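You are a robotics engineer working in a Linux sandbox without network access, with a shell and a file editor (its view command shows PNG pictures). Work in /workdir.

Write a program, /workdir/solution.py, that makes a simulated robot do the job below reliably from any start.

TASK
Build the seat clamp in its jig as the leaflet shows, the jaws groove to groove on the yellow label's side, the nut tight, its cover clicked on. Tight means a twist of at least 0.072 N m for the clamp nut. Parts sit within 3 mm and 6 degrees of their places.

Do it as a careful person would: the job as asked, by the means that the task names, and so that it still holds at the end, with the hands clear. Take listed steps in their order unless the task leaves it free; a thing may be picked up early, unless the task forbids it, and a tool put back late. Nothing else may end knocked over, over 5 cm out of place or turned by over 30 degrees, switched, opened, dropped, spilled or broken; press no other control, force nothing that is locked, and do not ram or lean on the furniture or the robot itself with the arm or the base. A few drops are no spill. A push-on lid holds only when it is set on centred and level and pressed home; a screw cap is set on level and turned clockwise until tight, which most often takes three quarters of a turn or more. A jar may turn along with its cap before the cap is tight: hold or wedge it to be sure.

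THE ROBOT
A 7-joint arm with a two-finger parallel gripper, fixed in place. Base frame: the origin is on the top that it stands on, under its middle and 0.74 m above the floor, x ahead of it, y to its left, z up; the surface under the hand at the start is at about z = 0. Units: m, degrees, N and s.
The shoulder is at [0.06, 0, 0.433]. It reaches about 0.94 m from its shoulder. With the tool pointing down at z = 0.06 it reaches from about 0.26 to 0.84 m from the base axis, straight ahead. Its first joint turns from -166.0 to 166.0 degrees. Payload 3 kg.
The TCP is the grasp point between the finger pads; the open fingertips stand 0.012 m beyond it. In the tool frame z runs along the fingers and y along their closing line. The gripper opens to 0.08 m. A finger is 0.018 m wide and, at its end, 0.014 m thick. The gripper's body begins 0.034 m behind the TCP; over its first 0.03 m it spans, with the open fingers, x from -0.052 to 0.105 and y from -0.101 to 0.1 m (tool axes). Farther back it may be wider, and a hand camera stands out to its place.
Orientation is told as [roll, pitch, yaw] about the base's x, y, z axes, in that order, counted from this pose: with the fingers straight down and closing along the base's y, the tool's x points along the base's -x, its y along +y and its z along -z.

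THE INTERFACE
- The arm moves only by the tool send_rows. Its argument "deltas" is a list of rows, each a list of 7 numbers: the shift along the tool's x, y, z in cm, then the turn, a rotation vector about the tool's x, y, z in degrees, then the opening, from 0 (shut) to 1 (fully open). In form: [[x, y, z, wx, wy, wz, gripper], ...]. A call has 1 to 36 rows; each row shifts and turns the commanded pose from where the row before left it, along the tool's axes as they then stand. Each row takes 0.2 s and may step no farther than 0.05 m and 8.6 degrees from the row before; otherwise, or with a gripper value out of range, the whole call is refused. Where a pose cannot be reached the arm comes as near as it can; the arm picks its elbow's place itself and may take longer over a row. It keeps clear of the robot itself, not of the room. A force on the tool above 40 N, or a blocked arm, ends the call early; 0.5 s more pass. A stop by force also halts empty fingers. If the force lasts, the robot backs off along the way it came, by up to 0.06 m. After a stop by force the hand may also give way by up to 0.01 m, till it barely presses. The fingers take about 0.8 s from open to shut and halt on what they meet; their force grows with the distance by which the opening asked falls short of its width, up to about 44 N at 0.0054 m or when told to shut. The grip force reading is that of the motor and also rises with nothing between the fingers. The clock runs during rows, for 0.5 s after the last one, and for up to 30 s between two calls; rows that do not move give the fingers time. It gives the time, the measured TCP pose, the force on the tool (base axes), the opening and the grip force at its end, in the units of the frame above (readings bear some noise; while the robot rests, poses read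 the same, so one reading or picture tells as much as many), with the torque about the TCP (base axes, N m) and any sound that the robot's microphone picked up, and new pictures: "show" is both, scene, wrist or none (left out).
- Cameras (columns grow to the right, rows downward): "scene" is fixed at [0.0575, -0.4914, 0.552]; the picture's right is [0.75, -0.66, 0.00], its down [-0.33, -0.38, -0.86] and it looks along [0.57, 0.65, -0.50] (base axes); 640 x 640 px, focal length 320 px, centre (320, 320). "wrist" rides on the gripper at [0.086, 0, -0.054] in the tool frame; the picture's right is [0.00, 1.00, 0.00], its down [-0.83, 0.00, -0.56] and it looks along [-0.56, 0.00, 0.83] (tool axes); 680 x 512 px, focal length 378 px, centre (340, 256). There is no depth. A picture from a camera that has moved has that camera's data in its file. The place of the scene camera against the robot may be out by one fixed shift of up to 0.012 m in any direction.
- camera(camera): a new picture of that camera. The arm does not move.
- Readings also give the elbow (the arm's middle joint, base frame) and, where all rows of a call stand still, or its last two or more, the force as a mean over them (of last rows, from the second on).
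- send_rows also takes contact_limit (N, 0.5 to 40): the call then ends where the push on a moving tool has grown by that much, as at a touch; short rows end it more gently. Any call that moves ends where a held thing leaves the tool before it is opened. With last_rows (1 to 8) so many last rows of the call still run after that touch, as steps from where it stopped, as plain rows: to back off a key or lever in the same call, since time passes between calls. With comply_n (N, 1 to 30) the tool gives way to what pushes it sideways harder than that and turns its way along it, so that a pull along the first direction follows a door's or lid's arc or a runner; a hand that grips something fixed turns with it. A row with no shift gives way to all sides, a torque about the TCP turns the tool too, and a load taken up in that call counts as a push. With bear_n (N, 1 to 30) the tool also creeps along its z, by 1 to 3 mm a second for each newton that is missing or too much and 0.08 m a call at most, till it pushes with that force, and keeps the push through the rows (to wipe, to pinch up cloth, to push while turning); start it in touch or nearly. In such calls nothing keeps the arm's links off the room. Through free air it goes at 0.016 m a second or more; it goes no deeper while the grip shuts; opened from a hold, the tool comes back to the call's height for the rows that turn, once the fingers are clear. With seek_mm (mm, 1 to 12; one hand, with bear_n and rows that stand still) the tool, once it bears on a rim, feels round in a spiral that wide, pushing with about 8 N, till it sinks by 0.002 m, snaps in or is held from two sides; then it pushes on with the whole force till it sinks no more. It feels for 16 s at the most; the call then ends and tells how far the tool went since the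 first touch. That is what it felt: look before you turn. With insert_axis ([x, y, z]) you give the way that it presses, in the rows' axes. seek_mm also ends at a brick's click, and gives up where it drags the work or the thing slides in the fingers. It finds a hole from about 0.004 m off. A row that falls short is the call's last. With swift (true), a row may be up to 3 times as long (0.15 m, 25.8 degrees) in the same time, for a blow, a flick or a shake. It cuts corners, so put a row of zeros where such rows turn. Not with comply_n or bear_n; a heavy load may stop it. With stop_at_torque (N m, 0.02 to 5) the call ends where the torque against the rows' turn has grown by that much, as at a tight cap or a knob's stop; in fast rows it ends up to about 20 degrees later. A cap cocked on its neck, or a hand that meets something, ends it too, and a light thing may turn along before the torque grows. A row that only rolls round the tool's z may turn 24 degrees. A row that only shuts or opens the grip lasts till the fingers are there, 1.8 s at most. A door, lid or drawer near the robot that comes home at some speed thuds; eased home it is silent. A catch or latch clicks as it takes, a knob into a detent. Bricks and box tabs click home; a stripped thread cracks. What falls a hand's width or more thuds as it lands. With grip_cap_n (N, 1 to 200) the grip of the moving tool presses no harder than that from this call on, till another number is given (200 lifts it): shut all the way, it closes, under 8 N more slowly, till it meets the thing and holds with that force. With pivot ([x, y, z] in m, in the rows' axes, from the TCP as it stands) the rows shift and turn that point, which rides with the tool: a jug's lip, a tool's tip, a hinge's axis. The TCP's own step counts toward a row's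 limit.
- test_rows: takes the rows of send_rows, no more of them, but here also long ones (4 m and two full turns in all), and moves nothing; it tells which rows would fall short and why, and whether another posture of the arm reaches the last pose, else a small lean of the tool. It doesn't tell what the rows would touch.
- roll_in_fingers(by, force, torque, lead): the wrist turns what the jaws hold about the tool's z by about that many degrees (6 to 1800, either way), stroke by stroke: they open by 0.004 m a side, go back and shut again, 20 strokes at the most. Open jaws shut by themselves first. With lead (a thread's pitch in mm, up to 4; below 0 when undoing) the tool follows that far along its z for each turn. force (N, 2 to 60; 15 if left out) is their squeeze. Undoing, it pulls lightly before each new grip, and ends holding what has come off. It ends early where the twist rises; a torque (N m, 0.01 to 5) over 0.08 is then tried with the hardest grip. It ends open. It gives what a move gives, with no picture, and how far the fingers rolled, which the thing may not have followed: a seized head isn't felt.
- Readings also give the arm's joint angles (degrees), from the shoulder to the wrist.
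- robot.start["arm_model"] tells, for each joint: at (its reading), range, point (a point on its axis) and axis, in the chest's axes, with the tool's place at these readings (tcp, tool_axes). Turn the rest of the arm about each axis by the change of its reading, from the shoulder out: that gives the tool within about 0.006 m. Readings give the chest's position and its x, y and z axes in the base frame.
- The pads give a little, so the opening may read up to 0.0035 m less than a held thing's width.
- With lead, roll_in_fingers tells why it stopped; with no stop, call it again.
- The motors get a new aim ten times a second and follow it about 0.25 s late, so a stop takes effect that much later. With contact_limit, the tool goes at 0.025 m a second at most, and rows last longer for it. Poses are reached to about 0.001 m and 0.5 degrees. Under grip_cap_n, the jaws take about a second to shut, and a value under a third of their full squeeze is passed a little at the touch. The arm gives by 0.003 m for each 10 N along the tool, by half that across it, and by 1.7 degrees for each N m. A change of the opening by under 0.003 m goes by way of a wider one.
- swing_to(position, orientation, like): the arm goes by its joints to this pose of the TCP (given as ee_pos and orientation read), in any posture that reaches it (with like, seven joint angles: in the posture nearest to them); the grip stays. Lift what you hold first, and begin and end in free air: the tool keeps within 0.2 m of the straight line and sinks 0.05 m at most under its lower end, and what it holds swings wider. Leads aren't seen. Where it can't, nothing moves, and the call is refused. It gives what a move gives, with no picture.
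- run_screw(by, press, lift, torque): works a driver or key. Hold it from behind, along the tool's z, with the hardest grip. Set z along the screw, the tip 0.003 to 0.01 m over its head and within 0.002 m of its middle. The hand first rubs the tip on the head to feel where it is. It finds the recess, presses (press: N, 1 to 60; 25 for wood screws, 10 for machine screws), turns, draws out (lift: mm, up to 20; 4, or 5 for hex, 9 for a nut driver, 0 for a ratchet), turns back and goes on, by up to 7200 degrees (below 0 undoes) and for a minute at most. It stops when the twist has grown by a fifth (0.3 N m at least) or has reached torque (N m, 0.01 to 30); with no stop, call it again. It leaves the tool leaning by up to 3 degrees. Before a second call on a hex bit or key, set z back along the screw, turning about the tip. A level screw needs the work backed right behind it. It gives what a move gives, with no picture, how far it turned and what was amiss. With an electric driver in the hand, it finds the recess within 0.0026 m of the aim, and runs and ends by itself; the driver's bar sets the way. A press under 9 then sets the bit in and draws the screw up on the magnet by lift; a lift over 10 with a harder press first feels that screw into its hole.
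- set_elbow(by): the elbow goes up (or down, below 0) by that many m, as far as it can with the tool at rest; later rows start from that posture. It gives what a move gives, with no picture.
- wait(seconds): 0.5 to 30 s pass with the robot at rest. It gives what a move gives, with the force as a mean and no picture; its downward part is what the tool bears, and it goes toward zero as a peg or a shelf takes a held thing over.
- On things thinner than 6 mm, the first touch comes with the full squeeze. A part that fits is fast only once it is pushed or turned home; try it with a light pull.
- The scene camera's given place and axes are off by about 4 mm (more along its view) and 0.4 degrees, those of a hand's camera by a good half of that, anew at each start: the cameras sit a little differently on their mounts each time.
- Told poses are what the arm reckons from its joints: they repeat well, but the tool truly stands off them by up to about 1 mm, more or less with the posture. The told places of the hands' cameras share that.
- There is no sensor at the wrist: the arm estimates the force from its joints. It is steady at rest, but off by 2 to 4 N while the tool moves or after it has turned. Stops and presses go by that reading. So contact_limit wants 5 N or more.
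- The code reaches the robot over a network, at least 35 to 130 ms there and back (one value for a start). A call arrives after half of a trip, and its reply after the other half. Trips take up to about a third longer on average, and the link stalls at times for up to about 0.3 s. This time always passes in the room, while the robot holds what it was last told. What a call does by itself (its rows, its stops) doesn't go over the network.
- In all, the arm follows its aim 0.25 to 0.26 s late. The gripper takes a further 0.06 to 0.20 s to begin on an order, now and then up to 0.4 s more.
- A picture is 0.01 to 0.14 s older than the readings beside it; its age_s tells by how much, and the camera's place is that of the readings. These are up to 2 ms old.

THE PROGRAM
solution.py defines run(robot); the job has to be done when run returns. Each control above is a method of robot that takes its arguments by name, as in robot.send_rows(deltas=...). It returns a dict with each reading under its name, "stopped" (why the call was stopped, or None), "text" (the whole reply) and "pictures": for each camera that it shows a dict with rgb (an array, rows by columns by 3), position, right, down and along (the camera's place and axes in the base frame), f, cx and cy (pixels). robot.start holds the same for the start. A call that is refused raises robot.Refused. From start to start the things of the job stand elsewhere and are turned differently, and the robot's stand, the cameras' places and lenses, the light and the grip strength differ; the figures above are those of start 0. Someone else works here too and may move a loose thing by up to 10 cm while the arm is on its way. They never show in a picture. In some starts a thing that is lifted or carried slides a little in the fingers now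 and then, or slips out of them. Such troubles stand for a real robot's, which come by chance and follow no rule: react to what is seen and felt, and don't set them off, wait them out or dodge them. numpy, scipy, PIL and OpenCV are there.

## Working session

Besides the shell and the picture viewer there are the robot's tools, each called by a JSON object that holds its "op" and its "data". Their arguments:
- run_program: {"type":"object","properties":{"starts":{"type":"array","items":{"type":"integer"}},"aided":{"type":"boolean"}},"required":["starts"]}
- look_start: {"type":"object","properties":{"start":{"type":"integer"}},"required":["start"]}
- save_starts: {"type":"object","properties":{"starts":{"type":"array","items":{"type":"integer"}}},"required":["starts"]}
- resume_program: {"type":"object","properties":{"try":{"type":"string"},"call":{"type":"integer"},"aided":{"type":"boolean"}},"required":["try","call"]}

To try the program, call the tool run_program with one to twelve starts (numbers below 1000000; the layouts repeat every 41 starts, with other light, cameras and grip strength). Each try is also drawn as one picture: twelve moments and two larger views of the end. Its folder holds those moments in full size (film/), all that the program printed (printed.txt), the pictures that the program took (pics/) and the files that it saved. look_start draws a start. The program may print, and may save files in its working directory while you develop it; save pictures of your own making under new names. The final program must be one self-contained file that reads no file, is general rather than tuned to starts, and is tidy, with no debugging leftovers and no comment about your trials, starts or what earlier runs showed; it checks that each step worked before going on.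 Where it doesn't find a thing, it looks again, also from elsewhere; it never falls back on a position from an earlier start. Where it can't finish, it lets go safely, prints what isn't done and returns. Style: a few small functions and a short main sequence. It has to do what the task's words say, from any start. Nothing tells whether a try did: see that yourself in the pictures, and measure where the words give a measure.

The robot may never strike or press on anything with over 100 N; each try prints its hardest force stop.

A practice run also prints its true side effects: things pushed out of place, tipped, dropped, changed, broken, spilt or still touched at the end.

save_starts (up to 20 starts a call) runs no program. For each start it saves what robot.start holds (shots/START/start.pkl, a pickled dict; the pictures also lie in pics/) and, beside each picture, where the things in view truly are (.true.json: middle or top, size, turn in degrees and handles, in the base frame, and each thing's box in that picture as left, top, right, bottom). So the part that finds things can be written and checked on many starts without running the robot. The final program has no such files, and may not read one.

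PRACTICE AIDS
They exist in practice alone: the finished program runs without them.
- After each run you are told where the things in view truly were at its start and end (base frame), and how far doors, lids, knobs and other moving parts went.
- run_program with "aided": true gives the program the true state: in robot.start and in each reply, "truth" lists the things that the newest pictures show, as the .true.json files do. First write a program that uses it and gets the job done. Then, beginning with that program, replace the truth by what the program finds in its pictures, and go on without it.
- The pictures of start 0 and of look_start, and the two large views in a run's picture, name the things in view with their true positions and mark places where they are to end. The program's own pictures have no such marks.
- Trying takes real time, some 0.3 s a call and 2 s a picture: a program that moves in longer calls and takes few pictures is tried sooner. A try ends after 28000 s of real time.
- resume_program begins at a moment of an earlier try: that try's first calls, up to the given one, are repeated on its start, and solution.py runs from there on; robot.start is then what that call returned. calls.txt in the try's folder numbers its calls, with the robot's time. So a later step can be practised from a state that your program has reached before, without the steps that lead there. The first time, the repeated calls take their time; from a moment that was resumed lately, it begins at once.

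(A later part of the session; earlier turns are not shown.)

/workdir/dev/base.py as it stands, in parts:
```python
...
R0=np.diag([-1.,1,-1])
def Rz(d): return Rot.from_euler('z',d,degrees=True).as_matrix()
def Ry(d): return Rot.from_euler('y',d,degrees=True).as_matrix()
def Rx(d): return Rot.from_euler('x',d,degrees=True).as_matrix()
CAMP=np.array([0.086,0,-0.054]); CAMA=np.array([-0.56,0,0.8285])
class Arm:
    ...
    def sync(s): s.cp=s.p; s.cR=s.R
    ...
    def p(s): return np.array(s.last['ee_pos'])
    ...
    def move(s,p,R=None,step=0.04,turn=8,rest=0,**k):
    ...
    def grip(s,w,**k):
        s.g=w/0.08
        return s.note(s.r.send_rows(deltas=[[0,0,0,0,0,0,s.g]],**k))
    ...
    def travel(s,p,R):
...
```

View /workdir/dev/m1.png

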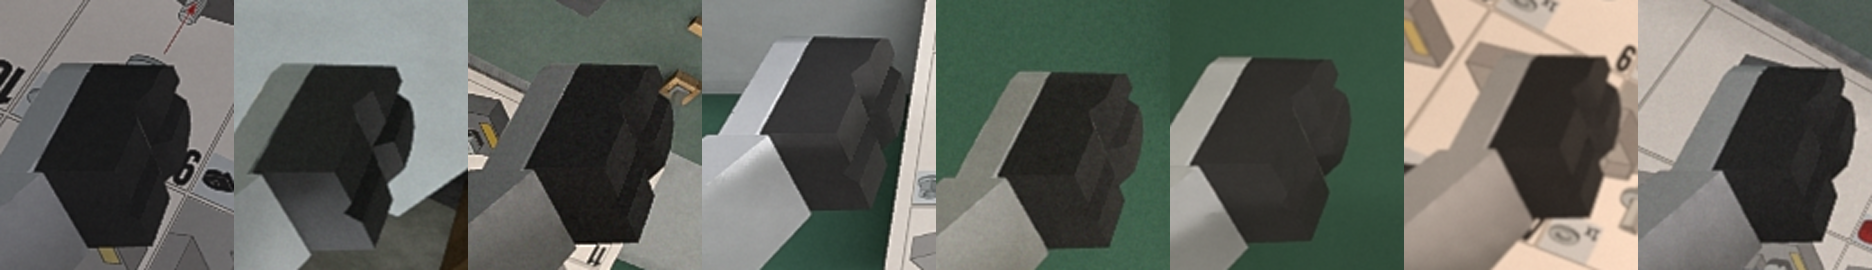

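```bash
cd /workdir; cat > dev/d1.py <<'E'
import pickle,time
def run(robot):
    a=Arm(robot); rng=np.random.default_rng(int(abs(a.p[0])*1e4)); T0=time.time()
    th=robot.start['truth']; b=[t for t in th if t['name']=='square bolt'][0]
    B=Rz(b['yaw']); O=np.array([*b['centre'][:2],0])-B@[-0.15,0.10,0]
    W=lambda x,y,z: O+B@np.array([x,y,z])
    RT=B@Rz(90)@R0
    n=[0]; seen={}
    def shot(tag,**k):
        r=robot.camera(camera='wrist'); n[0]+=1
        for t in r['truth']: seen[t['name']]=t
        pickle.dump(dict(tag=tag,pic=r['pictures']['wrist'],p=a.p,R=a.R,width=a.last['width'],truth=r['truth'],O=O,B=B,joints=a.last['joint angles'],**k),open(f'd{n[0]:03d}_{tag}.pkl','wb'))
        return r['truth']
    def cam(target,R,dist): a.travel(np.array(target)-R@(CAMP+dist*CAMA),R); a.move(a.cp)
    def near(tr,name): return min([t for t in tr if t['name']==name] or [None],key=lambda t:t and np.linalg.norm(t['centre']-a.p))
    RD=RT@Ry(34)
    a.move(W(0,-0.02,a.p[2]))
    cam(W(0,0,0.012),RD,0.36); shot('over')
    for x in (-0.16,0.16):
        cam(W(x,-0.02,0.012),RD,0.36); shot('survey')
    for dy in (0,90,180,270)[::-1]:
        try: a.travel(W(0,0,0.125),Rz(dy)@RT)
        except Exception: a.sync()
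        a.move(a.cp); shot('cal')
    for name in ('post band','nut cover'):
        try:
            c=np.array(seen[name]['centre'])
            for dy in (0,50):
                cam(c,Rz(dy)@RT@Ry(10),0.21); shot('close',name=name)
        except Exception as e: print('close failed',name,e); a.sync()
    def pick(k,name,p,w,R=RT,H=0.14,spread=1):
        off=rng.uniform(-1,1,3)*[0.003,0,0.002]*spread; tilt=rng.uniform(-7,7)*spread
        a.g=(w+0.014)/0.08
        a.move([*a.cp[:2],max(H,a.cp[2])]); a.travel([*p[:2],H],R)
        q=p+R@off; R=R@Ry(tilt)
        a.move(q+[0,0,0.028],R,rest=1); shot('pre',name=name,key=k)
        a.move(q,step=0.01,rest=1); a.grip(0); t0=near(shot('grip',name=name,key=k),name); rel=a.R.T@(t0['centre']-a.p)
        a.move(q+[0,0,0.015],step=0.005); a.move([*p[:2],H])
        return off,tilt,rel
    def put(k,name,g,z0,z1,w,xy=(0,0),H=0.14,R=RT):
        off=R@g[0]; R=R@Ry(g[1])
        a.travel(W(*xy,H)+off,R); a.move(W(*xy,z0)+off,step=0.015,rest=1); t=near(shot('hand',name=name,key=k),name)
        if a.last['width']<w-0.004: print('LOST',k,t); raise Exception('lost')
        sl=a.R.T@(t['centre']-a.p)-g[2]; print(k,'t',a.last['t'],round(time.time()-T0),'slide',sl*1000,'tilt',t['tilt'],'grip',a.last['grip_force'])
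        if np.linalg.norm(sl)>0.0015: off=off-R@sl; a.move(W(*xy,z0)+off)
        a.move(W(*xy,z1)+off,step=0.005,contact_limit=6); shot('in',name=name,key=k)
        a.grip(w+0.008); a.move([*a.cp[:2],0.125],rest=1); shot('after',name=name,key=k)
    def job(k,name,xy,z,w,z0,z1,spread=1):
        R=RT;o=(0,0);p=W(*xy,z)
        if 'jaw' in name and p[0]<0.25 and 0<p[1]<0.33: R=Rz(270)@RT;w=0.033;o=(0,-0.0018);p=W(xy[0],xy[1]-0.0018,z)
        put(k,name,pick(k,name,p,w,R,spread=spread),z0,z1,w,o,R=R)
    def band():
        t=seen['post band']; c=np.array(t['centre']); q=B.T@(c-O)
        if t['tilt']>8 or q[1]>0.14: return
        cam(c,RT,0.21); shot('close',name='post band'); t=seen['post band']; c=np.array(t['centre'])
        Rb=Rz(t['yaw'])@Rx(5)
        put('band','post band',pick('band','post band',c+Rb@[0,0.006,0.017],0.022,Rb@Rz(90)@R0,H=0.16,spread=0.6),0.136,0.077,0.022,(0,0.0215),H=0.16)
    def cover():
        t=seen['nut cover']; c=np.array(t['centre'])
        cam(c,RT,0.21); shot('close',name='nut cover'); t=seen['nut cover']; c=np.array(t['centre'])
        put('cover','nut cover',pick('cover','nut cover',c+[0,0,0.011],0.024,spread=0.6),0.126,0.10,0.024)
    for f in (lambda:job('bolt','square bolt',(-0.15,0.10),0.062,0.008,0.092,0.072,0.5),
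              lambda:job('w1','washer',(-0.12,-0.07),0.033,0.022,0.116,0.072),
              lambda:job('b1','black jaw',(-0.19,-0.07),0.035,0.03,0.118,0.072),
              lambda:job('s1','silver jaw',(-0.19,0.01),0.035,0.03,0.118,0.072),band,
              lambda:job('s2','silver jaw',(0.19,0.01),0.035,0.03,0.118,0.08),
              lambda:job('b2','black jaw',(0.19,-0.07),0.035,0.03,0.118,0.088),
              lambda:job('w2','washer',(0.12,-0.07),0.033,0.022,0.116,0.098),
              lambda:job('nut','clamp nut',(0.12,0.01),0.0395,0.013,0.12,0.104,0.5),cover):
        try: f()
        except Exception as e:
            print('FAILED',repr(e)); a.sync(); a.move(a.cp+[0,0,0.03])
E
cat dev/base.py dev/d1.py > solution.py
```

```text
(no output)
```

{"op": "run_program", "data": {"starts": [0,1,5,6,9,19,27,34], "aided": true}}

```text
start 0: the program ran to its end; ended at 218 s after 211 calls; force stops 0; side effects: none; picture: runs/014_start0/film.png
truly, at the start (base frame, m): square bolt middle [0.682, 0.307, 0.049], turned -135.0 degrees; washer middle [0.541, 0.406, 0.025], turned -135.0 degrees; black jaw middle [0.589, 0.457, 0.028], turned -135.0 degrees; silver jaw middle [0.646, 0.401, 0.028], turned 45.0 degrees; post band middle [0.581, 0.161, 0.024], turned -133.0 degrees; silver jaw middle [0.377, 0.132, 0.028], turned -135.0 degrees; black jaw middle [0.32, 0.189, 0.028], turned 45.0 degrees; nut cover middle [0.277, 0.227, 0.007], turned 36.0 degrees; clamp jig middle [0.513, 0.265, 0.033], turned -135.0 degrees; clamp work board middle [0.534, 0.244, 0.015], turned -135.0 degrees; clamp leaflet middle [0.756, 0.076, 0.133], turned -134.0 degrees
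truly, at the end (base frame, m): square bolt middle [0.505, 0.272, 0.061], turned -135.0 degrees; black jaw middle [0.504, 0.273, 0.04], turned -135.0 degrees; silver jaw middle [0.504, 0.273, 0.047], turned 46.0 degrees; post band middle [0.516, 0.261, 0.061], turned -135.0 degrees; silver jaw middle [0.504, 0.273, 0.075], turned -135.0 degrees; black jaw middle [0.504, 0.273, 0.083], turned 45.0 degrees; washer middle [0.505, 0.272, 0.087], turned -135.0 degrees; nut cover middle [0.506, 0.272, 0.103], turned 36.0 degrees; clamp jig middle [0.513, 0.265, 0.033], turned -135.0 degrees; clamp work board middle [0.534, 0.244, 0.015], turned -135.0 degrees; clamp leaflet middle [0.756, 0.076, 0.133], turned -134.0 degrees
bolt t 57.7 78 slide [-0.39  0.43  0.72] tilt 0 grip 43.6
   STOP stopped in row 5: the force on the tool changed by as much as was aske
w1 t 74.1 102 slide [-0.11  0.35  0.39] tilt 0 grip 44.1
b1 t 92.1 136 slide [0.74 0.07 1.24] tilt 0 grip 44.3
s1 t 109.4 172 slide [ 0.12  0.54 -0.11] tilt 180 grip 43.6
band t 127.9 206 slide [ 0.26 -0.22 -0.62] tilt 1 grip 43.9
   STOP stopped in row 12: the force on the tool changed by as much as was ask
s2 t 146.1 241 slide [-0.28  0.   -0.11] tilt 1 grip 43.5
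   STOP stopped in row 8: the force on the tool changed by as much as was aske
b2 t 163.9 274 slide [0.65 0.49 0.26] tilt 179 grip 43.8
   STOP stopped in row 6: the force on the tool changed by as much as was aske
w2 t 180.4 305 slide [-0.11  0.64 -0.9 ] tilt 0 grip 44.2
   STOP stopped in row 4: the force on the tool changed by as much as was aske
nut t 195.9 341 slide [-0.42  0.43  0.3 ] tilt 1 grip 43.7
   STOP stopped in row 4: the force on the tool changed by as much as was aske
cover t 214.4 376 slide [-0.34  0.27  0.72] tilt 0 grip 43.0
   STOP stopped in row 5: the force on the tool changed by as much as was aske

start 1: the program ran to its end; ended at 190 s after 191 calls; force stops 0; side effects: none; picture: runs/014_start1/film.png
truly, at the start (base frame, m): square bolt middle [0.202, -0.647, 0.049], turned 135.0 degrees; washer middle [0.301, -0.506, 0.025], turned 135.0 degrees; black jaw middle [0.351, -0.554, 0.028], turned 135.0 degrees; silver jaw middle [0.295, -0.61, 0.028], turned -45.0 degrees; post band middle [0.135, -0.683, 0.024], turned -112.0 degrees; silver jaw middle [0.026, -0.342, 0.028], turned 135.0 degrees; black jaw middle [0.083, -0.285, 0.028], turned -45.0 degrees; washer middle [0.131, -0.336, 0.025], turned 135.0 degrees; clamp nut middle [0.074, -0.392, 0.028], turned 135.0 degrees; nut cover middle [0.112, -0.576, 0.019], turned 6.0 degrees; clamp jig middle [0.159, -0.477, 0.033], turned 135.0 degrees; clamp work board middle [0.138, -0.499, 0.015], turned 135.0 degrees
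truly, at the end (base frame, m): square bolt middle [0.166, -0.47, 0.061], turned 135.0 degrees; black jaw middle [0.168, -0.468, 0.04], turned 135.0 degrees; silver jaw middle [0.168, -0.469, 0.047], turned -45.0 degrees; post band middle [0.135, -0.683, 0.024], turned -112.0 degrees; silver jaw middle [0.167, -0.468, 0.055], turned 135.0 degrees; black jaw middle [0.168, -0.468, 0.063], turned -45.0 degrees; washer middle [0.166, -0.47, 0.067], turned 135.0 degrees; nut cover middle [0.166, -0.47, 0.103], turned 7.0 degrees; clamp jig middle [0.159, -0.477, 0.033], turned 135.0 degrees; clamp work board middle [0.138, -0.499, 0.015], turned 135.0 degrees; clamp leaflet middle [-0.082, -0.666, 0.133], turned 134.0 degrees
bolt t 55.2 70 slide [ 0.57  0.4  -0.03] tilt 0 grip 25.1
   STOP stopped in row 5: the force on the tool changed by as much as was aske
w1 t 70.5 98 slide [-0.17 -0.13  0.18] tilt 1 grip 25.0
b1 t 87.6 128 slide [-0.17  0.08  0.81] tilt 0 grip 24.8
s1 t 104.8 161 slide [0.66 0.35 0.25] tilt 180 grip 25.2
s2 t 121.4 187 slide [-0.09  0.21 -0.3 ] tilt 0 grip 25.0
b2 t 138.2 215 slide [0.61 0.41 0.44] tilt 180 grip 24.8
w2 t 153.7 237 slide [-0.13  0.45 -0.19] tilt 1 grip 25.2
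nut t 168.4 257 slide [-0.49 -0.39 -0.27] tilt 0 grip 25.2
   STOP stopped in row 4: the force on the tool changed by as much as was aske
cover t 185.8 286 slide [ 0.21 -0.35 -0.1 ] tilt 0 grip 25.0
   STOP stopped in row 5: the force on the tool changed by as much as was aske

start 5: the program crashed; ended at 144 s after 132 calls; force stops 0; side effects: none; picture: runs/014_start5/film.png
truly, at the start (base frame, m): square bolt middle [0.265, 0.65, 0.049], turned -90.0 degrees; washer middle [0.095, 0.62, 0.025], turned -90.0 degrees; black jaw middle [0.093, 0.69, 0.028], turned -90.0 degrees; silver jaw middle [0.173, 0.69, 0.028], turned 90.0 degrees; post band middle [0.25, 0.491, 0.024], turned -1.0 degrees; silver jaw middle [0.173, 0.31, 0.028], turned -90.0 degrees; black jaw middle [0.093, 0.31, 0.028], turned 90.0 degrees; washer middle [0.095, 0.38, 0.025], turned -90.0 degrees; clamp nut middle [0.175, 0.38, 0.028], turned -90.0 degrees; nut cover middle [0.042, 0.514, 0.007], turned -163.0 degrees; clamp leaflet middle [0.476, 0.496, 0.133], turned -92.0 degrees
truly, at the end (base frame, m): square bolt middle [0.165, 0.5, 0.061], turned -90.0 degrees; silver jaw middle [0.143, 0.69, 0.016], turned 91.0 degrees; post band middle [0.25, 0.491, 0.024], turned -1.0 degrees; silver jaw middle [0.162, 0.5, 0.041], turned -90.0 degrees; black jaw middle [0.093, 0.31, 0.028], turned 90.0 degrees; washer middle [0.095, 0.38, 0.025], turned -90.0 degrees; clamp nut middle [0.175, 0.38, 0.028], turned -90.0 degrees; nut cover middle [0.042, 0.514, 0.007], turned -163.0 degrees; clamp jig middle [0.175, 0.5, 0.033], turned -90.0 degrees; clamp work board middle [0.205, 0.5, 0.015], turned -90.0 degrees; clamp leaflet middle [0.476, 0.496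, 0.133], turned -92.0 degrees
the tool; the commanded pose is 
LOST s1 {'name': 'silver jaw', 'centre': [0.173, 0.31, 0.028], 'size': [0.03, 0.033, 0.008], 'yaw': -90.0, 'tilt': 0, 'foot_top_z': [0.024, 0.032]}
FAILED Exception('lost')
LOST band {'name': 'post band', 'centre': [0.25, 0.491, 0.024], 'size': [0.022, 0.053, 0.027], 'yaw': -1.0, 'tilt': 5, 'foot_top_z': [0.009, 0.04]}
FAILED Exception('lost')
s2 t 135.5 214 slide [-0.07 -0.2  -0.31] tilt 0 grip 31.8
   ## out of reach, approached as far as the arm can row 6 (row 6: the arm would meet the robot's body; short by 0.006 m and 0.0 degrees)
FAILED Exception('short')
   ## out of reach, approached as far as the arm can row 1 (row 1: joint 7 at its end (1 is at the shoulder); short by 0.03 m and 0.0 degrees)
Traceback (most recent call last):
  File "solution.py", line 131, in run
    try: f()
         ~^^
  File "solution.py", line 128, in <lambda>
    lambda:job('b2','black jaw',(0.19,-0.07),0.035,0.03,0.118,0.088),
           ~~~^^^^^^^^^^^^^^^^^^^^^^^^^^^^^^^^^^^^^^^^^^^^^^^^^^^^^^
  File "solution.py", line 112, in job
    put(k,name,pick(k,name,p,w,R,spread=spread),z0,z1,w,o,R=R)
               ~~~~^^^^^^^^^^^^^^^^^^^^^^^^^^^^
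  File "solution.py", line 95, in pick
    a.move([*a.cp[:2],max(H,a.cp[2])]); a.travel([*p[:2],H],R)
                                        ~~~~~~~~^^^^^^^^^^^^^^
  File "solution.py", line 61, in travel
    return s.move(p,R)
           ~~~~~~^^^^^
  File "solution.py", line 39, in move
    r=s.note(s.r.send_rows(deltas=rows[i:i+36],**k))
  File "solution.py", line 17, in note
    if any(k.startswith('out of') for k in r): raise Exception('short')
                                               ^^^^^^^^^^^^^^^^^^^^^^^^
Exception: short

During handling of the above exception, another exception occurred:

Traceback (most recent call last):
  File "solution.py", line 133, in run
    print('FAILED',repr(e)); a.sync(); a.move(a.cp+[0,0,0.03])
                                       ~~~~~~^^^^^^^^^^^^^^^^^
  File "solution.py", line 39, in move
    r=s.note(s.r.send_rows(deltas=rows[i:i+36],**k))
  File "solution.py", line 17, in note
    if any(k.startswith('out of') for k in r): raise Exception('short')
                                               ^^^^^^^^^^^^^^^^^^^^^^^^
Exception: short

start 6: the program ran to its end; ended at 194 s after 191 calls; force stops 0; side effects: none; picture: runs/014_start6/film.png
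truly, at the start (base frame, m): square bolt middle [0.682, 0.237, 0.049], turned -135.0 degrees; washer middle [0.541, 0.336, 0.025], turned -135.0 degrees; black jaw middle [0.589, 0.387, 0.028], turned -135.0 degrees; silver jaw middle [0.646, 0.33, 0.028], turned 45.0 degrees; post band middle [0.5, 0.367, 0.019], turned -45.0 degrees; silver jaw middle [0.377, 0.061, 0.028], turned -135.0 degrees; black jaw middle [0.32, 0.118, 0.028], turned 45.0 degrees; clamp nut middle [0.428, 0.11, 0.028], turned -135.0 degrees; nut cover middle [0.362, 0.265, 0.007], turned -179.0 degrees; clamp jig middle [0.513, 0.194, 0.033], turned -135.0 degrees; clamp work board middle [0.534, 0.173, 0.015], turned -135.0 degrees; clamp leaflet middle [0.735, -0.02, 0.133], turned -134.0 degrees
truly, at the end (base frame, m): square bolt middle [0.505, 0.201, 0.061], turned -135.0 degrees; black jaw middle [0.504, 0.203, 0.04], turned -134.0 degrees; silver jaw middle [0.504, 0.202, 0.047], turned 45.0 degrees; post band middle [0.5, 0.367, 0.019], turned -45.0 degrees; silver jaw middle [0.503, 0.203, 0.055], turned -136.0 degrees; black jaw middle [0.504, 0.202, 0.063], turned 44.0 degrees; washer middle [0.505, 0.201, 0.067], turned -152.0 degrees; clamp nut middle [0.505, 0.202, 0.1], turned -135.0 degrees; nut cover middle [0.505, 0.201, 0.11], turned 179.0 degrees; clamp jig middle [0.513, 0.194, 0.033], turned -135.0 degrees; clamp work board middle [0.534, 0.173, 0.015], turned -135.0 degrees; clamp leaflet middle [0.735, -0.02, 0.133], turned -134.0 degrees
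bolt t 54.4 64 slide [-0.22 -0.35  0.4 ] tilt 0 grip 24.5
   STOP stopped in row 4: the force on the tool changed by as much as was aske
w1 t 70.7 92 slide [-0.18  0.35 -0.51] tilt 0 grip 25.1
b1 t 89.1 121 slide [-0.18  0.07  1.11] tilt 0 grip 24.7
s1 t 106.6 155 slide [-0.07 -0.21  0.1 ] tilt 180 grip 24.9
s2 t 123.6 184 slide [ 0.   0.7 -0. ] tilt 0 grip 24.9
b2 t 141.2 212 slide [ 0.32  0.11 -0.02] tilt 180 grip 25.0
w2 t 157.1 238 slide [ 0.16  1.27 -0.49] tilt 1 grip 24.7
nut t 172.2 258 slide [ 0.07 -0.07  0.  ] tilt 0 grip 24.7
   STOP stopped in row 4: the force on the tool changed by as much as was aske
cover t 190.6 286 slide [0.04 0.36 0.5 ] tilt 180 grip 24.7
   STOP stopped in row 3: the force on the tool changed by as much as was aske

start 9: the program ran to its end; ended at 212 s after 211 calls; force stops 0; side effects: none; picture: runs/014_start9/film.png
truly, at the start (base frame, m): square bolt middle [0.65, -0.165, 0.049], turned -180.0 degrees; washer middle [0.62, 0.005, 0.025], turned 180.0 degrees; black jaw middle [0.69, 0.007, 0.028], turned 180.0 degrees; silver jaw middle [0.69, -0.073, 0.028], turned 0.0 degrees; post band middle [0.595, 0.079, 0.012], turned -179.0 degrees; silver jaw middle [0.31, -0.073, 0.028], turned 180.0 degrees; black jaw middle [0.31, 0.007, 0.028], turned 0.0 degrees; washer middle [0.38, 0.005, 0.025], turned 180.0 degrees; clamp nut middle [0.38, -0.075, 0.028], turned 180.0 degrees; nut cover middle [0.402, 0.084, 0.007], turned 70.0 degrees; clamp jig middle [0.5, -0.075, 0.033], turned 180.0 degrees; clamp work board middle [0.5, -0.105, 0.015], turned 180.0 degrees
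truly, at the end (base frame, m): square bolt middle [0.5, -0.065, 0.061], turned 180.0 degrees; black jaw middle [0.5, -0.062, 0.04], turned 179.0 degrees; silver jaw middle [0.5, -0.062, 0.047], turned -1.0 degrees; post band middle [0.5, -0.08, 0.061], turned 180.0 degrees; silver jaw middle [0.5, -0.063, 0.075], turned 180.0 degrees; black jaw middle [0.5, -0.063, 0.083], turned 0.0 degrees; washer middle [0.5, -0.065, 0.087], turned -180.0 degrees; nut cover middle [0.5, -0.066, 0.103], turned 70.0 degrees; clamp jig middle [0.5, -0.075, 0.033], turned 180.0 degrees; clamp work board middle [0.5, -0.105, 0.015], turned 180.0 degrees; clamp leaflet middle [0.492, -0.386, 0.133], turned -179.0 degrees
bolt t 55.0 68 slide [-0.42  0.   -0.2 ] tilt 0 grip 34.7
   STOP stopped in row 4: the force on the tool changed by as much as was aske
w1 t 70.4 94 slide [-0.39  0.   -0.7 ] tilt 0 grip 34.8
b1 t 87.7 122 slide [0.13 0.81 0.19] tilt 0 grip 34.9
s1 t 104.6 156 slide [ 0.43 -0.    0.37] tilt 180 grip 35.3
band t 123.8 191 slide [-0.28  0.43 -0.28] tilt 0 grip 34.7
   STOP stopped in row 12: the force on the tool changed by as much as was ask
s2 t 142.5 224 slide [ 0.39 -0.   -0.43] tilt 0 grip 34.2
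   STOP stopped in row 8: the force on the tool changed by as much as was aske
b2 t 160.1 257 slide [-0.02  0.6   0.4 ] tilt 180 grip 34.8
   STOP stopped in row 6: the force on the tool changed by as much as was aske
w2 t 176.3 285 slide [-0.   -0.22 -0.  ] tilt 0 grip 35.3
nut t 191.2 317 slide [-0.47 -0.02 -0.53] tilt 2 grip 34.9
   STOP stopped in row 4: the force on the tool changed by as much as was aske
cover t 208.8 348 slide [-0.29 -0.5   0.7 ] tilt 0 grip 35.0
   STOP stopped in row 5: the force on the tool changed by as much as was aske

start 19: the program crashed; ended at 44 s after 37 calls; force stops 0; side effects: none; picture: runs/014_start19/film.png
truly, at the start (base frame, m): square bolt middle [0.718, 0.201, 0.049], turned -135.0 degrees; washer middle [0.576, 0.3, 0.025], turned -135.0 degrees; black jaw middle [0.624, 0.351, 0.028], turned -135.0 degrees; silver jaw middle [0.681, 0.295, 0.028], turned 45.0 degrees; post band middle [0.565, 0.046, 0.024], turned -41.0 degrees; silver jaw middle [0.412, 0.026, 0.028], turned -135.0 degrees; black jaw middle [0.356, 0.083, 0.028], turned 45.0 degrees; washer middle [0.407, 0.131, 0.025], turned -135.0 degrees; clamp nut middle [0.463, 0.074, 0.028], turned -135.0 degrees; nut cover middle [0.266, -0.015, 0.007], turned 72.0 degrees; clamp jig middle [0.548, 0.159, 0.033], turned -135.0 degrees; clamp leaflet middle [0.727, -0.079, 0.133], turned -135.0 degrees; clamp work board middle [0.569, 0.138, 0.015], turned -135.0 degrees
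truly, at the end (base frame, m): square bolt middle [0.718, 0.201, 0.049], turned -135.0 degrees; washer middle [0.576, 0.3, 0.025], turned -135.0 degrees; black jaw middle [0.624, 0.351, 0.028], turned -135.0 degrees; silver jaw middle [0.681, 0.295, 0.028], turned 45.0 degrees; post band middle [0.565, 0.046, 0.024], turned -41.0 degrees; silver jaw middle [0.412, 0.026, 0.028], turned -135.0 degrees; black jaw middle [0.356, 0.083, 0.028], turned 45.0 degrees; washer middle [0.407, 0.131, 0.025], turned -135.0 degrees; clamp nut middle [0.463, 0.074, 0.028], turned -135.0 degrees; nut cover middle [0.266, -0.015, 0.007], turned 72.0 degrees; clamp jig middle [0.548, 0.159, 0.033], turned -135.0 degrees; clamp work board middle [0.569, 0.138, 0.015], turned -135.0 degrees
   ## out of reach, approached as far as the arm can row 1 (row 1: joint 4 at its end (1 is at the shoulder); short by 0.008 m and 0.0 degrees)
FAILED Exception('short')
   ## out of reach, approached as far as the arm can row 1 (row 1: joint 4 at its end (1 is at the shoulder); short by 0.029 m and 0.0 degrees)
Traceback (most recent call last):
  File "solution.py", line 131, in run
    try: f()
         ~^^
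  File "solution.py", line 123, in <lambda>
    for f in (lambda:job('bolt','square bolt',(-0.15,0.10),0.062,0.008,0.092,0.072,0.5),
                     ~~~^^^^^^^^^^^^^^^^^^^^^^^^^^^^^^^^^^^^^^^^^^^^^^^^^^^^^^^^^^^^^^^
  File "solution.py", line 112, in job
    put(k,name,pick(k,name,p,w,R,spread=spread),z0,z1,w,o,R=R)
               ~~~~^^^^^^^^^^^^^^^^^^^^^^^^^^^^
  File "solution.py", line 95, in pick
    a.move([*a.cp[:2],max(H,a.cp[2])]); a.travel([*p[:2],H],R)
    ~~~~~~^^^^^^^^^^^^^^^^^^^^^^^^^^^^
  File "solution.py", line 39, in move
    r=s.note(s.r.send_rows(deltas=rows[i:i+36],**k))
  File "solution.py", line 17, in note
    if any(k.startswith('out of') for k in r): raise Exception('short')
                                               ^^^^^^^^^^^^^^^^^^^^^^^^
Exception: short

During handling of the above exception, another exception occurred:

Traceback (most recent call last):
  File "solution.py", line 133, in run
    print('FAILED',repr(e)); a.sync(); a.move(a.cp+[0,0,0.03])
                                       ~~~~~~^^^^^^^^^^^^^^^^^
  File "solution.py", line 39, in move
    r=s.note(s.r.send_rows(deltas=rows[i:i+36],**k))
  File "solution.py", line 17, in note
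    if any(k.startswith('out of') for k in r): raise Exception('short')
                                               ^^^^^^^^^^^^^^^^^^^^^^^^
Exception: short

start 27: the program ran to its end; ended at 186 s after 186 calls; force stops 0; side effects: none; picture: runs/014_start27/film.png
truly, at the start (base frame, m): square bolt middle [0.753, 0.237, 0.049], turned -135.0 degrees; washer middle [0.612, 0.336, 0.025], turned -135.0 degrees; black jaw middle [0.66, 0.387, 0.028], turned -135.0 degrees; silver jaw middle [0.716, 0.33, 0.028], turned 45.0 degrees; post band middle [0.787, 0.396, 0.02], turned -28.0 degrees; silver jaw middle [0.448, 0.061, 0.028], turned -135.0 degrees; black jaw middle [0.391, 0.118, 0.028], turned 45.0 degrees; washer middle [0.442, 0.166, 0.025], turned -135.0 degrees; clamp nut middle [0.499, 0.109, 0.028], turned -135.0 degrees; nut cover middle [0.682, 0.114, 0.019], turned -78.0 degrees; clamp jig middle [0.583, 0.194, 0.033], turned -135.0 degrees; clamp work board middle [0.605, 0.173, 0.015], turned -135.0 degrees; clamp leaflet middle [0.799, -0.021, 0.133], turned -135.0 degrees
truly, at the end (base frame, m): square bolt middle [0.576, 0.202, 0.061], turned -135.0 degrees; black jaw middle [0.575, 0.203, 0.04], turned -136.0 degrees; silver jaw middle [0.575, 0.203, 0.047], turned 44.0 degrees; post band middle [0.787, 0.395, 0.02], turned -28.0 degrees; silver jaw middle [0.574, 0.204, 0.055], turned -136.0 degrees; black jaw middle [0.574, 0.203, 0.063], turned 46.0 degrees; washer middle [0.577, 0.202, 0.083], turned -134.0 degrees; nut cover middle [0.577, 0.202, 0.103], turned -79.0 degrees; clamp jig middle [0.583, 0.194, 0.033], turned -135.0 degrees; clamp work board middle [0.605, 0.173, 0.015], turned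 -135.0 degrees; clamp leaflet middle [0.799, -0.021, 0.133], turned -135.0 degrees
   ## out of reach, approached as far as the arm can row 8 (row 8: the arm is stretched; short by 0.033 m and 1.0 degrees)
close failed post band short
bolt t 50.7 62 slide [0.52 0.49 0.4 ] tilt 0 grip 23.1
   STOP stopped in row 4: the force on the tool changed by as much as was aske
w1 t 65.7 88 slide [ 0.17 -0.89 -0.43] tilt 1 grip 22.3
b1 t 83.1 116 slide [ 0.06 -0.14  1.11] tilt 0 grip 22.5
s1 t 99.8 148 slide [-0.31  0.27  0.59] tilt 180 grip 23.0
s2 t 117.2 188 slide [ 1.35 -0.07 -0.08] tilt 0 grip 22.7
b2 t 134.1 219 slide [-0.03 -0.13  0.5 ] tilt 180 grip 23.1
w2 t 149.7 248 slide [0.38 0.78 0.27] tilt 0 grip 22.6
nut t 164.8 272 slide [ 0.91 -0.23 -0.16] tilt 0 grip 22.8
   STOP stopped in row 4: the force on the tool changed by as much as was aske
cover t 181.6 300 slide [ 0.22  0.17 -0.72] tilt 1 grip 23.1
   STOP stopped in row 5: the force on the tool changed by as much as was aske

start 34: the program ran to its end; ended at 234 s after 211 calls; force stops 0; side effects: none; picture: runs/014_start34/film.png
truly, at the start (base frame, m): square bolt middle [0.6, -0.265, 0.049], turned -180.0 degrees; washer middle [0.57, -0.095, 0.025], turned 180.0 degrees; black jaw middle [0.64, -0.093, 0.028], turned 180.0 degrees; silver jaw middle [0.64, -0.173, 0.028], turned 0.0 degrees; post band middle [0.651, -0.025, 0.012], turned -129.0 degrees; silver jaw middle [0.26, -0.173, 0.028], turned 180.0 degrees; black jaw middle [0.26, -0.093, 0.028], turned 0.0 degrees; nut cover middle [0.227, -0.272, 0.019], turned -52.0 degrees; clamp jig middle [0.45, -0.175, 0.033], turned 180.0 degrees; clamp work board middle [0.45, -0.205, 0.015], turned 180.0 degrees
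truly, at the end (base frame, m): square bolt middle [0.45, -0.165, 0.061], turned 180.0 degrees; black jaw middle [0.449, -0.163, 0.04], turned 180.0 degrees; silver jaw middle [0.45, -0.163, 0.047], turned 0.0 degrees; post band middle [0.45, -0.181, 0.061], turned -180.0 degrees; silver jaw middle [0.45, -0.164, 0.075], turned -180.0 degrees; black jaw middle [0.45, -0.164, 0.083], turned 0.0 degrees; washer middle [0.45, -0.165, 0.087], turned -180.0 degrees; nut cover middle [0.45, -0.166, 0.103], turned -54.0 degrees; clamp jig middle [0.45, -0.175, 0.033], turned 180.0 degrees; clamp work board middle [0.45, -0.205, 0.015], turned 180.0 degrees; clamp leaflet middle [0.427, -0.476, 0.133], turned -179.0 degrees
bolt t 63.4 75 slide [ 0.09 -0.22  0.4 ] tilt 0 grip 23.1
   STOP stopped in row 5: the force on the tool changed by as much as was aske
w1 t 79.9 101 slide [ 0.49 -0.4   0.31] tilt 0 grip 22.7
b1 t 98.6 134 slide [-0.48 -0.17  1.16] tilt 0 grip 23.1
s1 t 116.3 165 slide [ 0.07  0.4  -0.41] tilt 180 grip 22.6
band t 138.3 200 slide [ 0.59 -0.05 -0.17] tilt 1 grip 23.3
   STOP stopped in row 12: the force on the tool changed by as much as was ask
s2 t 157.3 231 slide [ 0.6  -0.8   0.12] tilt 0 grip 23.0
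   STOP stopped in row 8: the force on the tool changed by as much as was aske
b2 t 176.1 263 slide [ 0.38 -0.71  0.12] tilt 180 grip 23.2
   STOP stopped in row 6: the force on the tool changed by as much as was aske
w2 t 194.2 292 slide [ 0.14 -0.4   0.09] tilt 1 grip 23.0
   STOP stopped in row 4: the force on the tool changed by as much as was aske
nut t 210.2 320 slide [-0.4  0.1  0.2] tilt 0 grip 22.9
   STOP stopped in row 4: the force on the tool changed by as much as was aske
cover t 229.7 351 slide [-0.5   0.3  -0.01] tilt 2 grip 22.9
   STOP stopped in row 5: the force on the tool changed by as much as was aske
```

```bash
cd /workdir; for d in runs/014*; do echo $d $(stat -c '%w' $d | cut -c12-19) $(stat -c '%y' $d | cut -c12-19) $(tail -1 $d/calls.txt); done
```

```text
runs/014_start0 22:19:13 22:25:56 211 218.3 s camera
runs/014_start1 22:19:41 22:24:54 191 189.9 s camera
runs/014_start19 22:19:12 22:20:17 37 44.1 s send_rows
runs/014_start27 22:19:12 22:24:37 186 185.9 s camera
runs/014_start34 22:19:41 22:25:59 211 233.8 s camera
runs/014_start5 22:19:10 22:23:11 132 143.8 s send_rows
runs/014_start6 22:19:44 22:24:54 191 193.9 s camera
runs/014_start9 22:19:43 22:25:57 211 212.4 s camera
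```

```bash
cd /workdir; head -22 runs/014_start5/printed.txt | cut -c1-200; python3 - <<'E'
import pickle,glob,numpy as np
from scipy.spatial.transform import Rotation as Rot
np.set_printoptions(precision=3,suppress=True,linewidth=200)
seen=set()
for f in sorted(glob.glob('runs/014_start5/d*.pkl')):
    d=pickle.load(open(f,'rb')); o=[]
    for t in d['truth']:
        k=(t['name'],*np.round(np.array(t['centre'])*250).astype(int))
        if k not in seen:
            seen.add(k)
            if d['tag'] not in('over','survey'): o.append(f"{t['name']} {t['centre']} {t.get('tilt')}")
    if o: print(f[-16:],d['p'],d['width'],o)
for r in ('0','5'):
  A=[]
  for f in sorted(glob.glob(f'runs/014_start{r}/d*.pkl')):
    d=pickle.load(open(f,'rb'));p=d['pic'];R=d['R'];C=np.array([p['right'],p['down'],p['along']]).T
    A.append([*(R.T@(p['position']-d['p'])*1000),*Rot.from_matrix(R.T@C).as_euler('ZXY',degrees=True)])
  print(np.mean(A,0),np.std(A,0))
E
```

```text
   ## out of reach, approached as far as the arm can row 12 (row 12: the arm would meet the robot's body; short by 0.006 m and 2.0 degrees)
bolt t 55.2 79 slide [ 0.1  -0.16 15.2 ] tilt 0 grip 32.2
   STOP stopped in row 5: the force on the tool changed by as much as was aske
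w1 t 71.9 106 slide [ 0.51 -0.52  0.28] tilt 0 grip 31.7
   ## heard thud
   STOP stopped in row 3: the held thing left the tool; the commanded pose is 
LOST b1 {'name': 'black jaw', 'centre': [0.093, 0.31, 0.028], 'size': [0.03, 0.033, 0.007], 'yaw': 90.0, 'tilt': 180, 'foot_top_z': [0.024, 0.031]}
FAILED Exception('lost')
   STOP stopped in row 1: the held thing left the tool; the commanded pose is 
LOST s1 {'name': 'silver jaw', 'centre': [0.173, 0.31, 0.028], 'size': [0.03, 0.033, 0.008], 'yaw': -90.0, 'tilt': 0, 'foot_top_z': [0.024, 0.032]}
FAILED Exception('lost')
LOST band {'name': 'post band', 'centre': [0.25, 0.491, 0.024], 'size': [0.022, 0.053, 0.027], 'yaw': -1.0, 'tilt': 5, 'foot_top_z': [0.009, 0.04]}
FAILED Exception('lost')
s2 t 135.5 214 slide [-0.07 -0.2  -0.31] tilt 0 grip 31.8
   ## out of reach, approached as far as the arm can row 6 (row 6: the arm would meet the robot's body; short by 0.006 m and 0.0 degrees)
FAILED Exception('short')
   ## out of reach, approached as far as the arm can row 1 (row 1: joint 7 at its end (1 is at the shoulder); short by 0.03 m and 0.0 degrees)
Traceback (most recent call last):
  File "solution.py", line 131, in run
    try: f()
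         ~^^
  File "solution.py", line 128, in <lambda>
t5/d014_hand.pkl [0.166 0.5   0.094] 0.0072 ['square bolt [0.164, 0.5, 0.063] 0']
art5/d015_in.pkl [0.166 0.5   0.092] 0.0072 ['square bolt [0.165, 0.5, 0.061] 0']
t5/d019_hand.pkl [0.164 0.499 0.117] 0.0211 ['washer [0.163, 0.499, 0.108] 0']
art5/d020_in.pkl [0.165 0.5   0.074] 0.0211 ['washer [0.164, 0.5, 0.065] 0']
5/d021_after.pkl [0.164 0.5   0.125] 0.0302 ['washer [0.165, 0.5, 0.036] 0']
t5/d024_hand.pkl [0.166 0.502 0.118] 0.0 ['black jaw [-0.183, 0.671, 0.015] 90']
t5/d027_hand.pkl [0.163 0.501 0.118] 0.0 ['silver jaw [0.143, 0.69, 0.016] 180']
t5/d030_grip.pkl [0.25  0.499 0.056] 0.0 ['square bolt [0.166, 0.502, 0.061] 3']
t5/d034_hand.pkl [0.163 0.499 0.117] 0.0329 ['silver jaw [0.163, 0.499, 0.111] 0']
art5/d035_in.pkl [0.164 0.499 0.08 ] 0.0329 ['square bolt [0.166, 0.5, 0.061] 1', 'silver jaw [0.164, 0.5, 0.074] 0']
5/d036_after.pkl [0.163 0.499 0.125] 0.0408 ['silver jaw [0.162, 0.5, 0.041] 0']
[ 84.585  -0.373 -54.335  89.928 -34.137  -0.075] [0.387 0.292 0.236 0.043 0.035 0.043]
[ 85.299   0.449 -54.431  89.996 -34.198  -0.004] [0.446 0.409 0.171 0.039 0.04  0.044]
```

```bash
cd /workdir; python3 - <<'E'
import pickle,glob,numpy as np
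from scipy.spatial.transform import Rotation as Rot
np.set_printoptions(precision=2,suppress=True,linewidth=200)
for r in ('0',):
  for f in sorted(glob.glob(f'runs/014_start{r}/d*.pkl'))[:42]:
    d=pickle.load(open(f,'rb'));p=d['pic'];R=d['R'];C=np.array([p['right'],p['down'],p['along']]).T
    e=R.T@(p['position']-d['p'])*1000-[85.5,0,-54.4]
    if d['tag'] in('cal','close','over','pre','hand'): print(d['tag'],d['p'],e,R@e,d['joints'][6])
E
```

```text
over [0.53 0.24 0.28] [-0.92 -0.59 -0.89] [ 0.47 -1.31  0.23] 43.4
cal [0.51 0.27 0.13] [-0.08  1.04  0.2 ] [ 0.68 -0.79 -0.2 ] 118.9
cal [0.51 0.27 0.13] [1.14 0.05 0.35] [ 0.78 -0.84 -0.35] -144.9
cal [0.51 0.27 0.13] [ 0.48 -1.09  0.1 ] [ 0.43 -1.12 -0.1 ] -58.4
cal [0.51 0.27 0.12] [-1.12 -0.24  0.15] [ 0.62 -0.96 -0.15] 29.8
close [0.57 0.17 0.15] [-0.82 -0.26 -0.08] [ 0.39 -0.76 -0.06] 16.2
close [0.57 0.16 0.15] [-0.31 -0.98  0.06] [ 0.38 -0.96 -0.12] -26.8
close [0.27 0.23 0.13] [-1.08 -0.45 -0.23] [ 0.46 -1.1   0.04] 24.3
close [0.27 0.23 0.13] [-0.33 -0.91  0.06] [ 0.39 -0.89 -0.12] -15.2
pre [0.68 0.31 0.09] [-0.81  0.25  0.05] [ 0.75 -0.4  -0.  ] 40.6
hand [0.51 0.27 0.09] [-1.03 -0.25  0.06] [ 0.55 -0.9  -0.  ] 29.7
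pre [0.54 0.41 0.06] [-1.37 -0.52 -0.3 ] [ 0.61 -1.34  0.23] 44.7
hand [0.5  0.27 0.12] [-0.94 -0.3   0.16] [ 0.44 -0.87 -0.21] 27.7
pre [0.59 0.46 0.06] [-0.98 -0.34  0.15] [ 0.46 -0.94 -0.07] 57.7
hand [0.5  0.27 0.12] [-0.95 -0.48  0.45] [ 0.36 -1.04 -0.37] 31.8
pre [0.64 0.4  0.06] [-0.92 -0.22  0.06] [ 0.49 -0.81  0.03] 52.8
hand [0.5  0.27 0.12] [-0.9  -0.37  0.21] [ 0.38 -0.91 -0.13] 32.3
close [0.56 0.18 0.14] [-0.74 -0.48  0.15] [ 0.19 -0.86 -0.15] 19.5
pre [0.58 0.16 0.07] [-0.87 -0.49  0.36] [ 0.33 -0.97 -0.25] 15.0
hand [0.52 0.26 0.14] [-0.91 -0.66  0.27] [ 0.18 -1.12 -0.24] 29.3
pre [0.38 0.13 0.06] [-1.13 -0.42 -0.14] [ 0.51 -1.11  0.09] 1.5
hand [0.5  0.27 0.12] [-1.03 -0.35 -0.08] [ 0.48 -0.98  0.03] 28.5
```

```bash
cd /workdir; cat > dev/data.py <<'E'
import pickle,glob,numpy as np,cv2
def load(run,tag='*',**k):
    out=[]
    for f in sorted(glob.glob(f'/workdir/runs/{run}/d*_{tag}.pkl')):
        d=pickle.load(open(f,'rb')); d['file']=f
        if all(d.get(a)==b for a,b in k.items()): out.append(d)
    return out
def grid(A,c,out='/workdir/dev/m1.png'):
    A=list(A)
    while len(A)%c:A.append(A[0]*0)
    cv2.imwrite(out,np.vstack([np.hstack(A[i:i+c]) for i in range(0,len(A),c)])[...,::-1])
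def crop(im,uv,h,s):
    u,v=int(uv[0]),int(uv[1]); im=np.pad(im,((h,h),(h,h),(0,0)))
    u=min(max(u,0),679);v=min(max(v,0),511)
    return cv2.resize(im[v:v+2*h,u:u+2*h],None,fx=s,fy=s,interpolation=cv2.INTER_CUBIC)
E
python3 - <<'E'
import sys;sys.path.insert(0,'dev')
from data import *
A=[]
for r in (0,6,27):
    D=load(f'014_start{r}')[:7]
    A+=[cv2.resize(D[i]['pic']['rgb'],(453,341),interpolation=cv2.INTER_AREA) for i in (0,1,4,5)]
grid(A,4)
E
```

```text
(no output)
```

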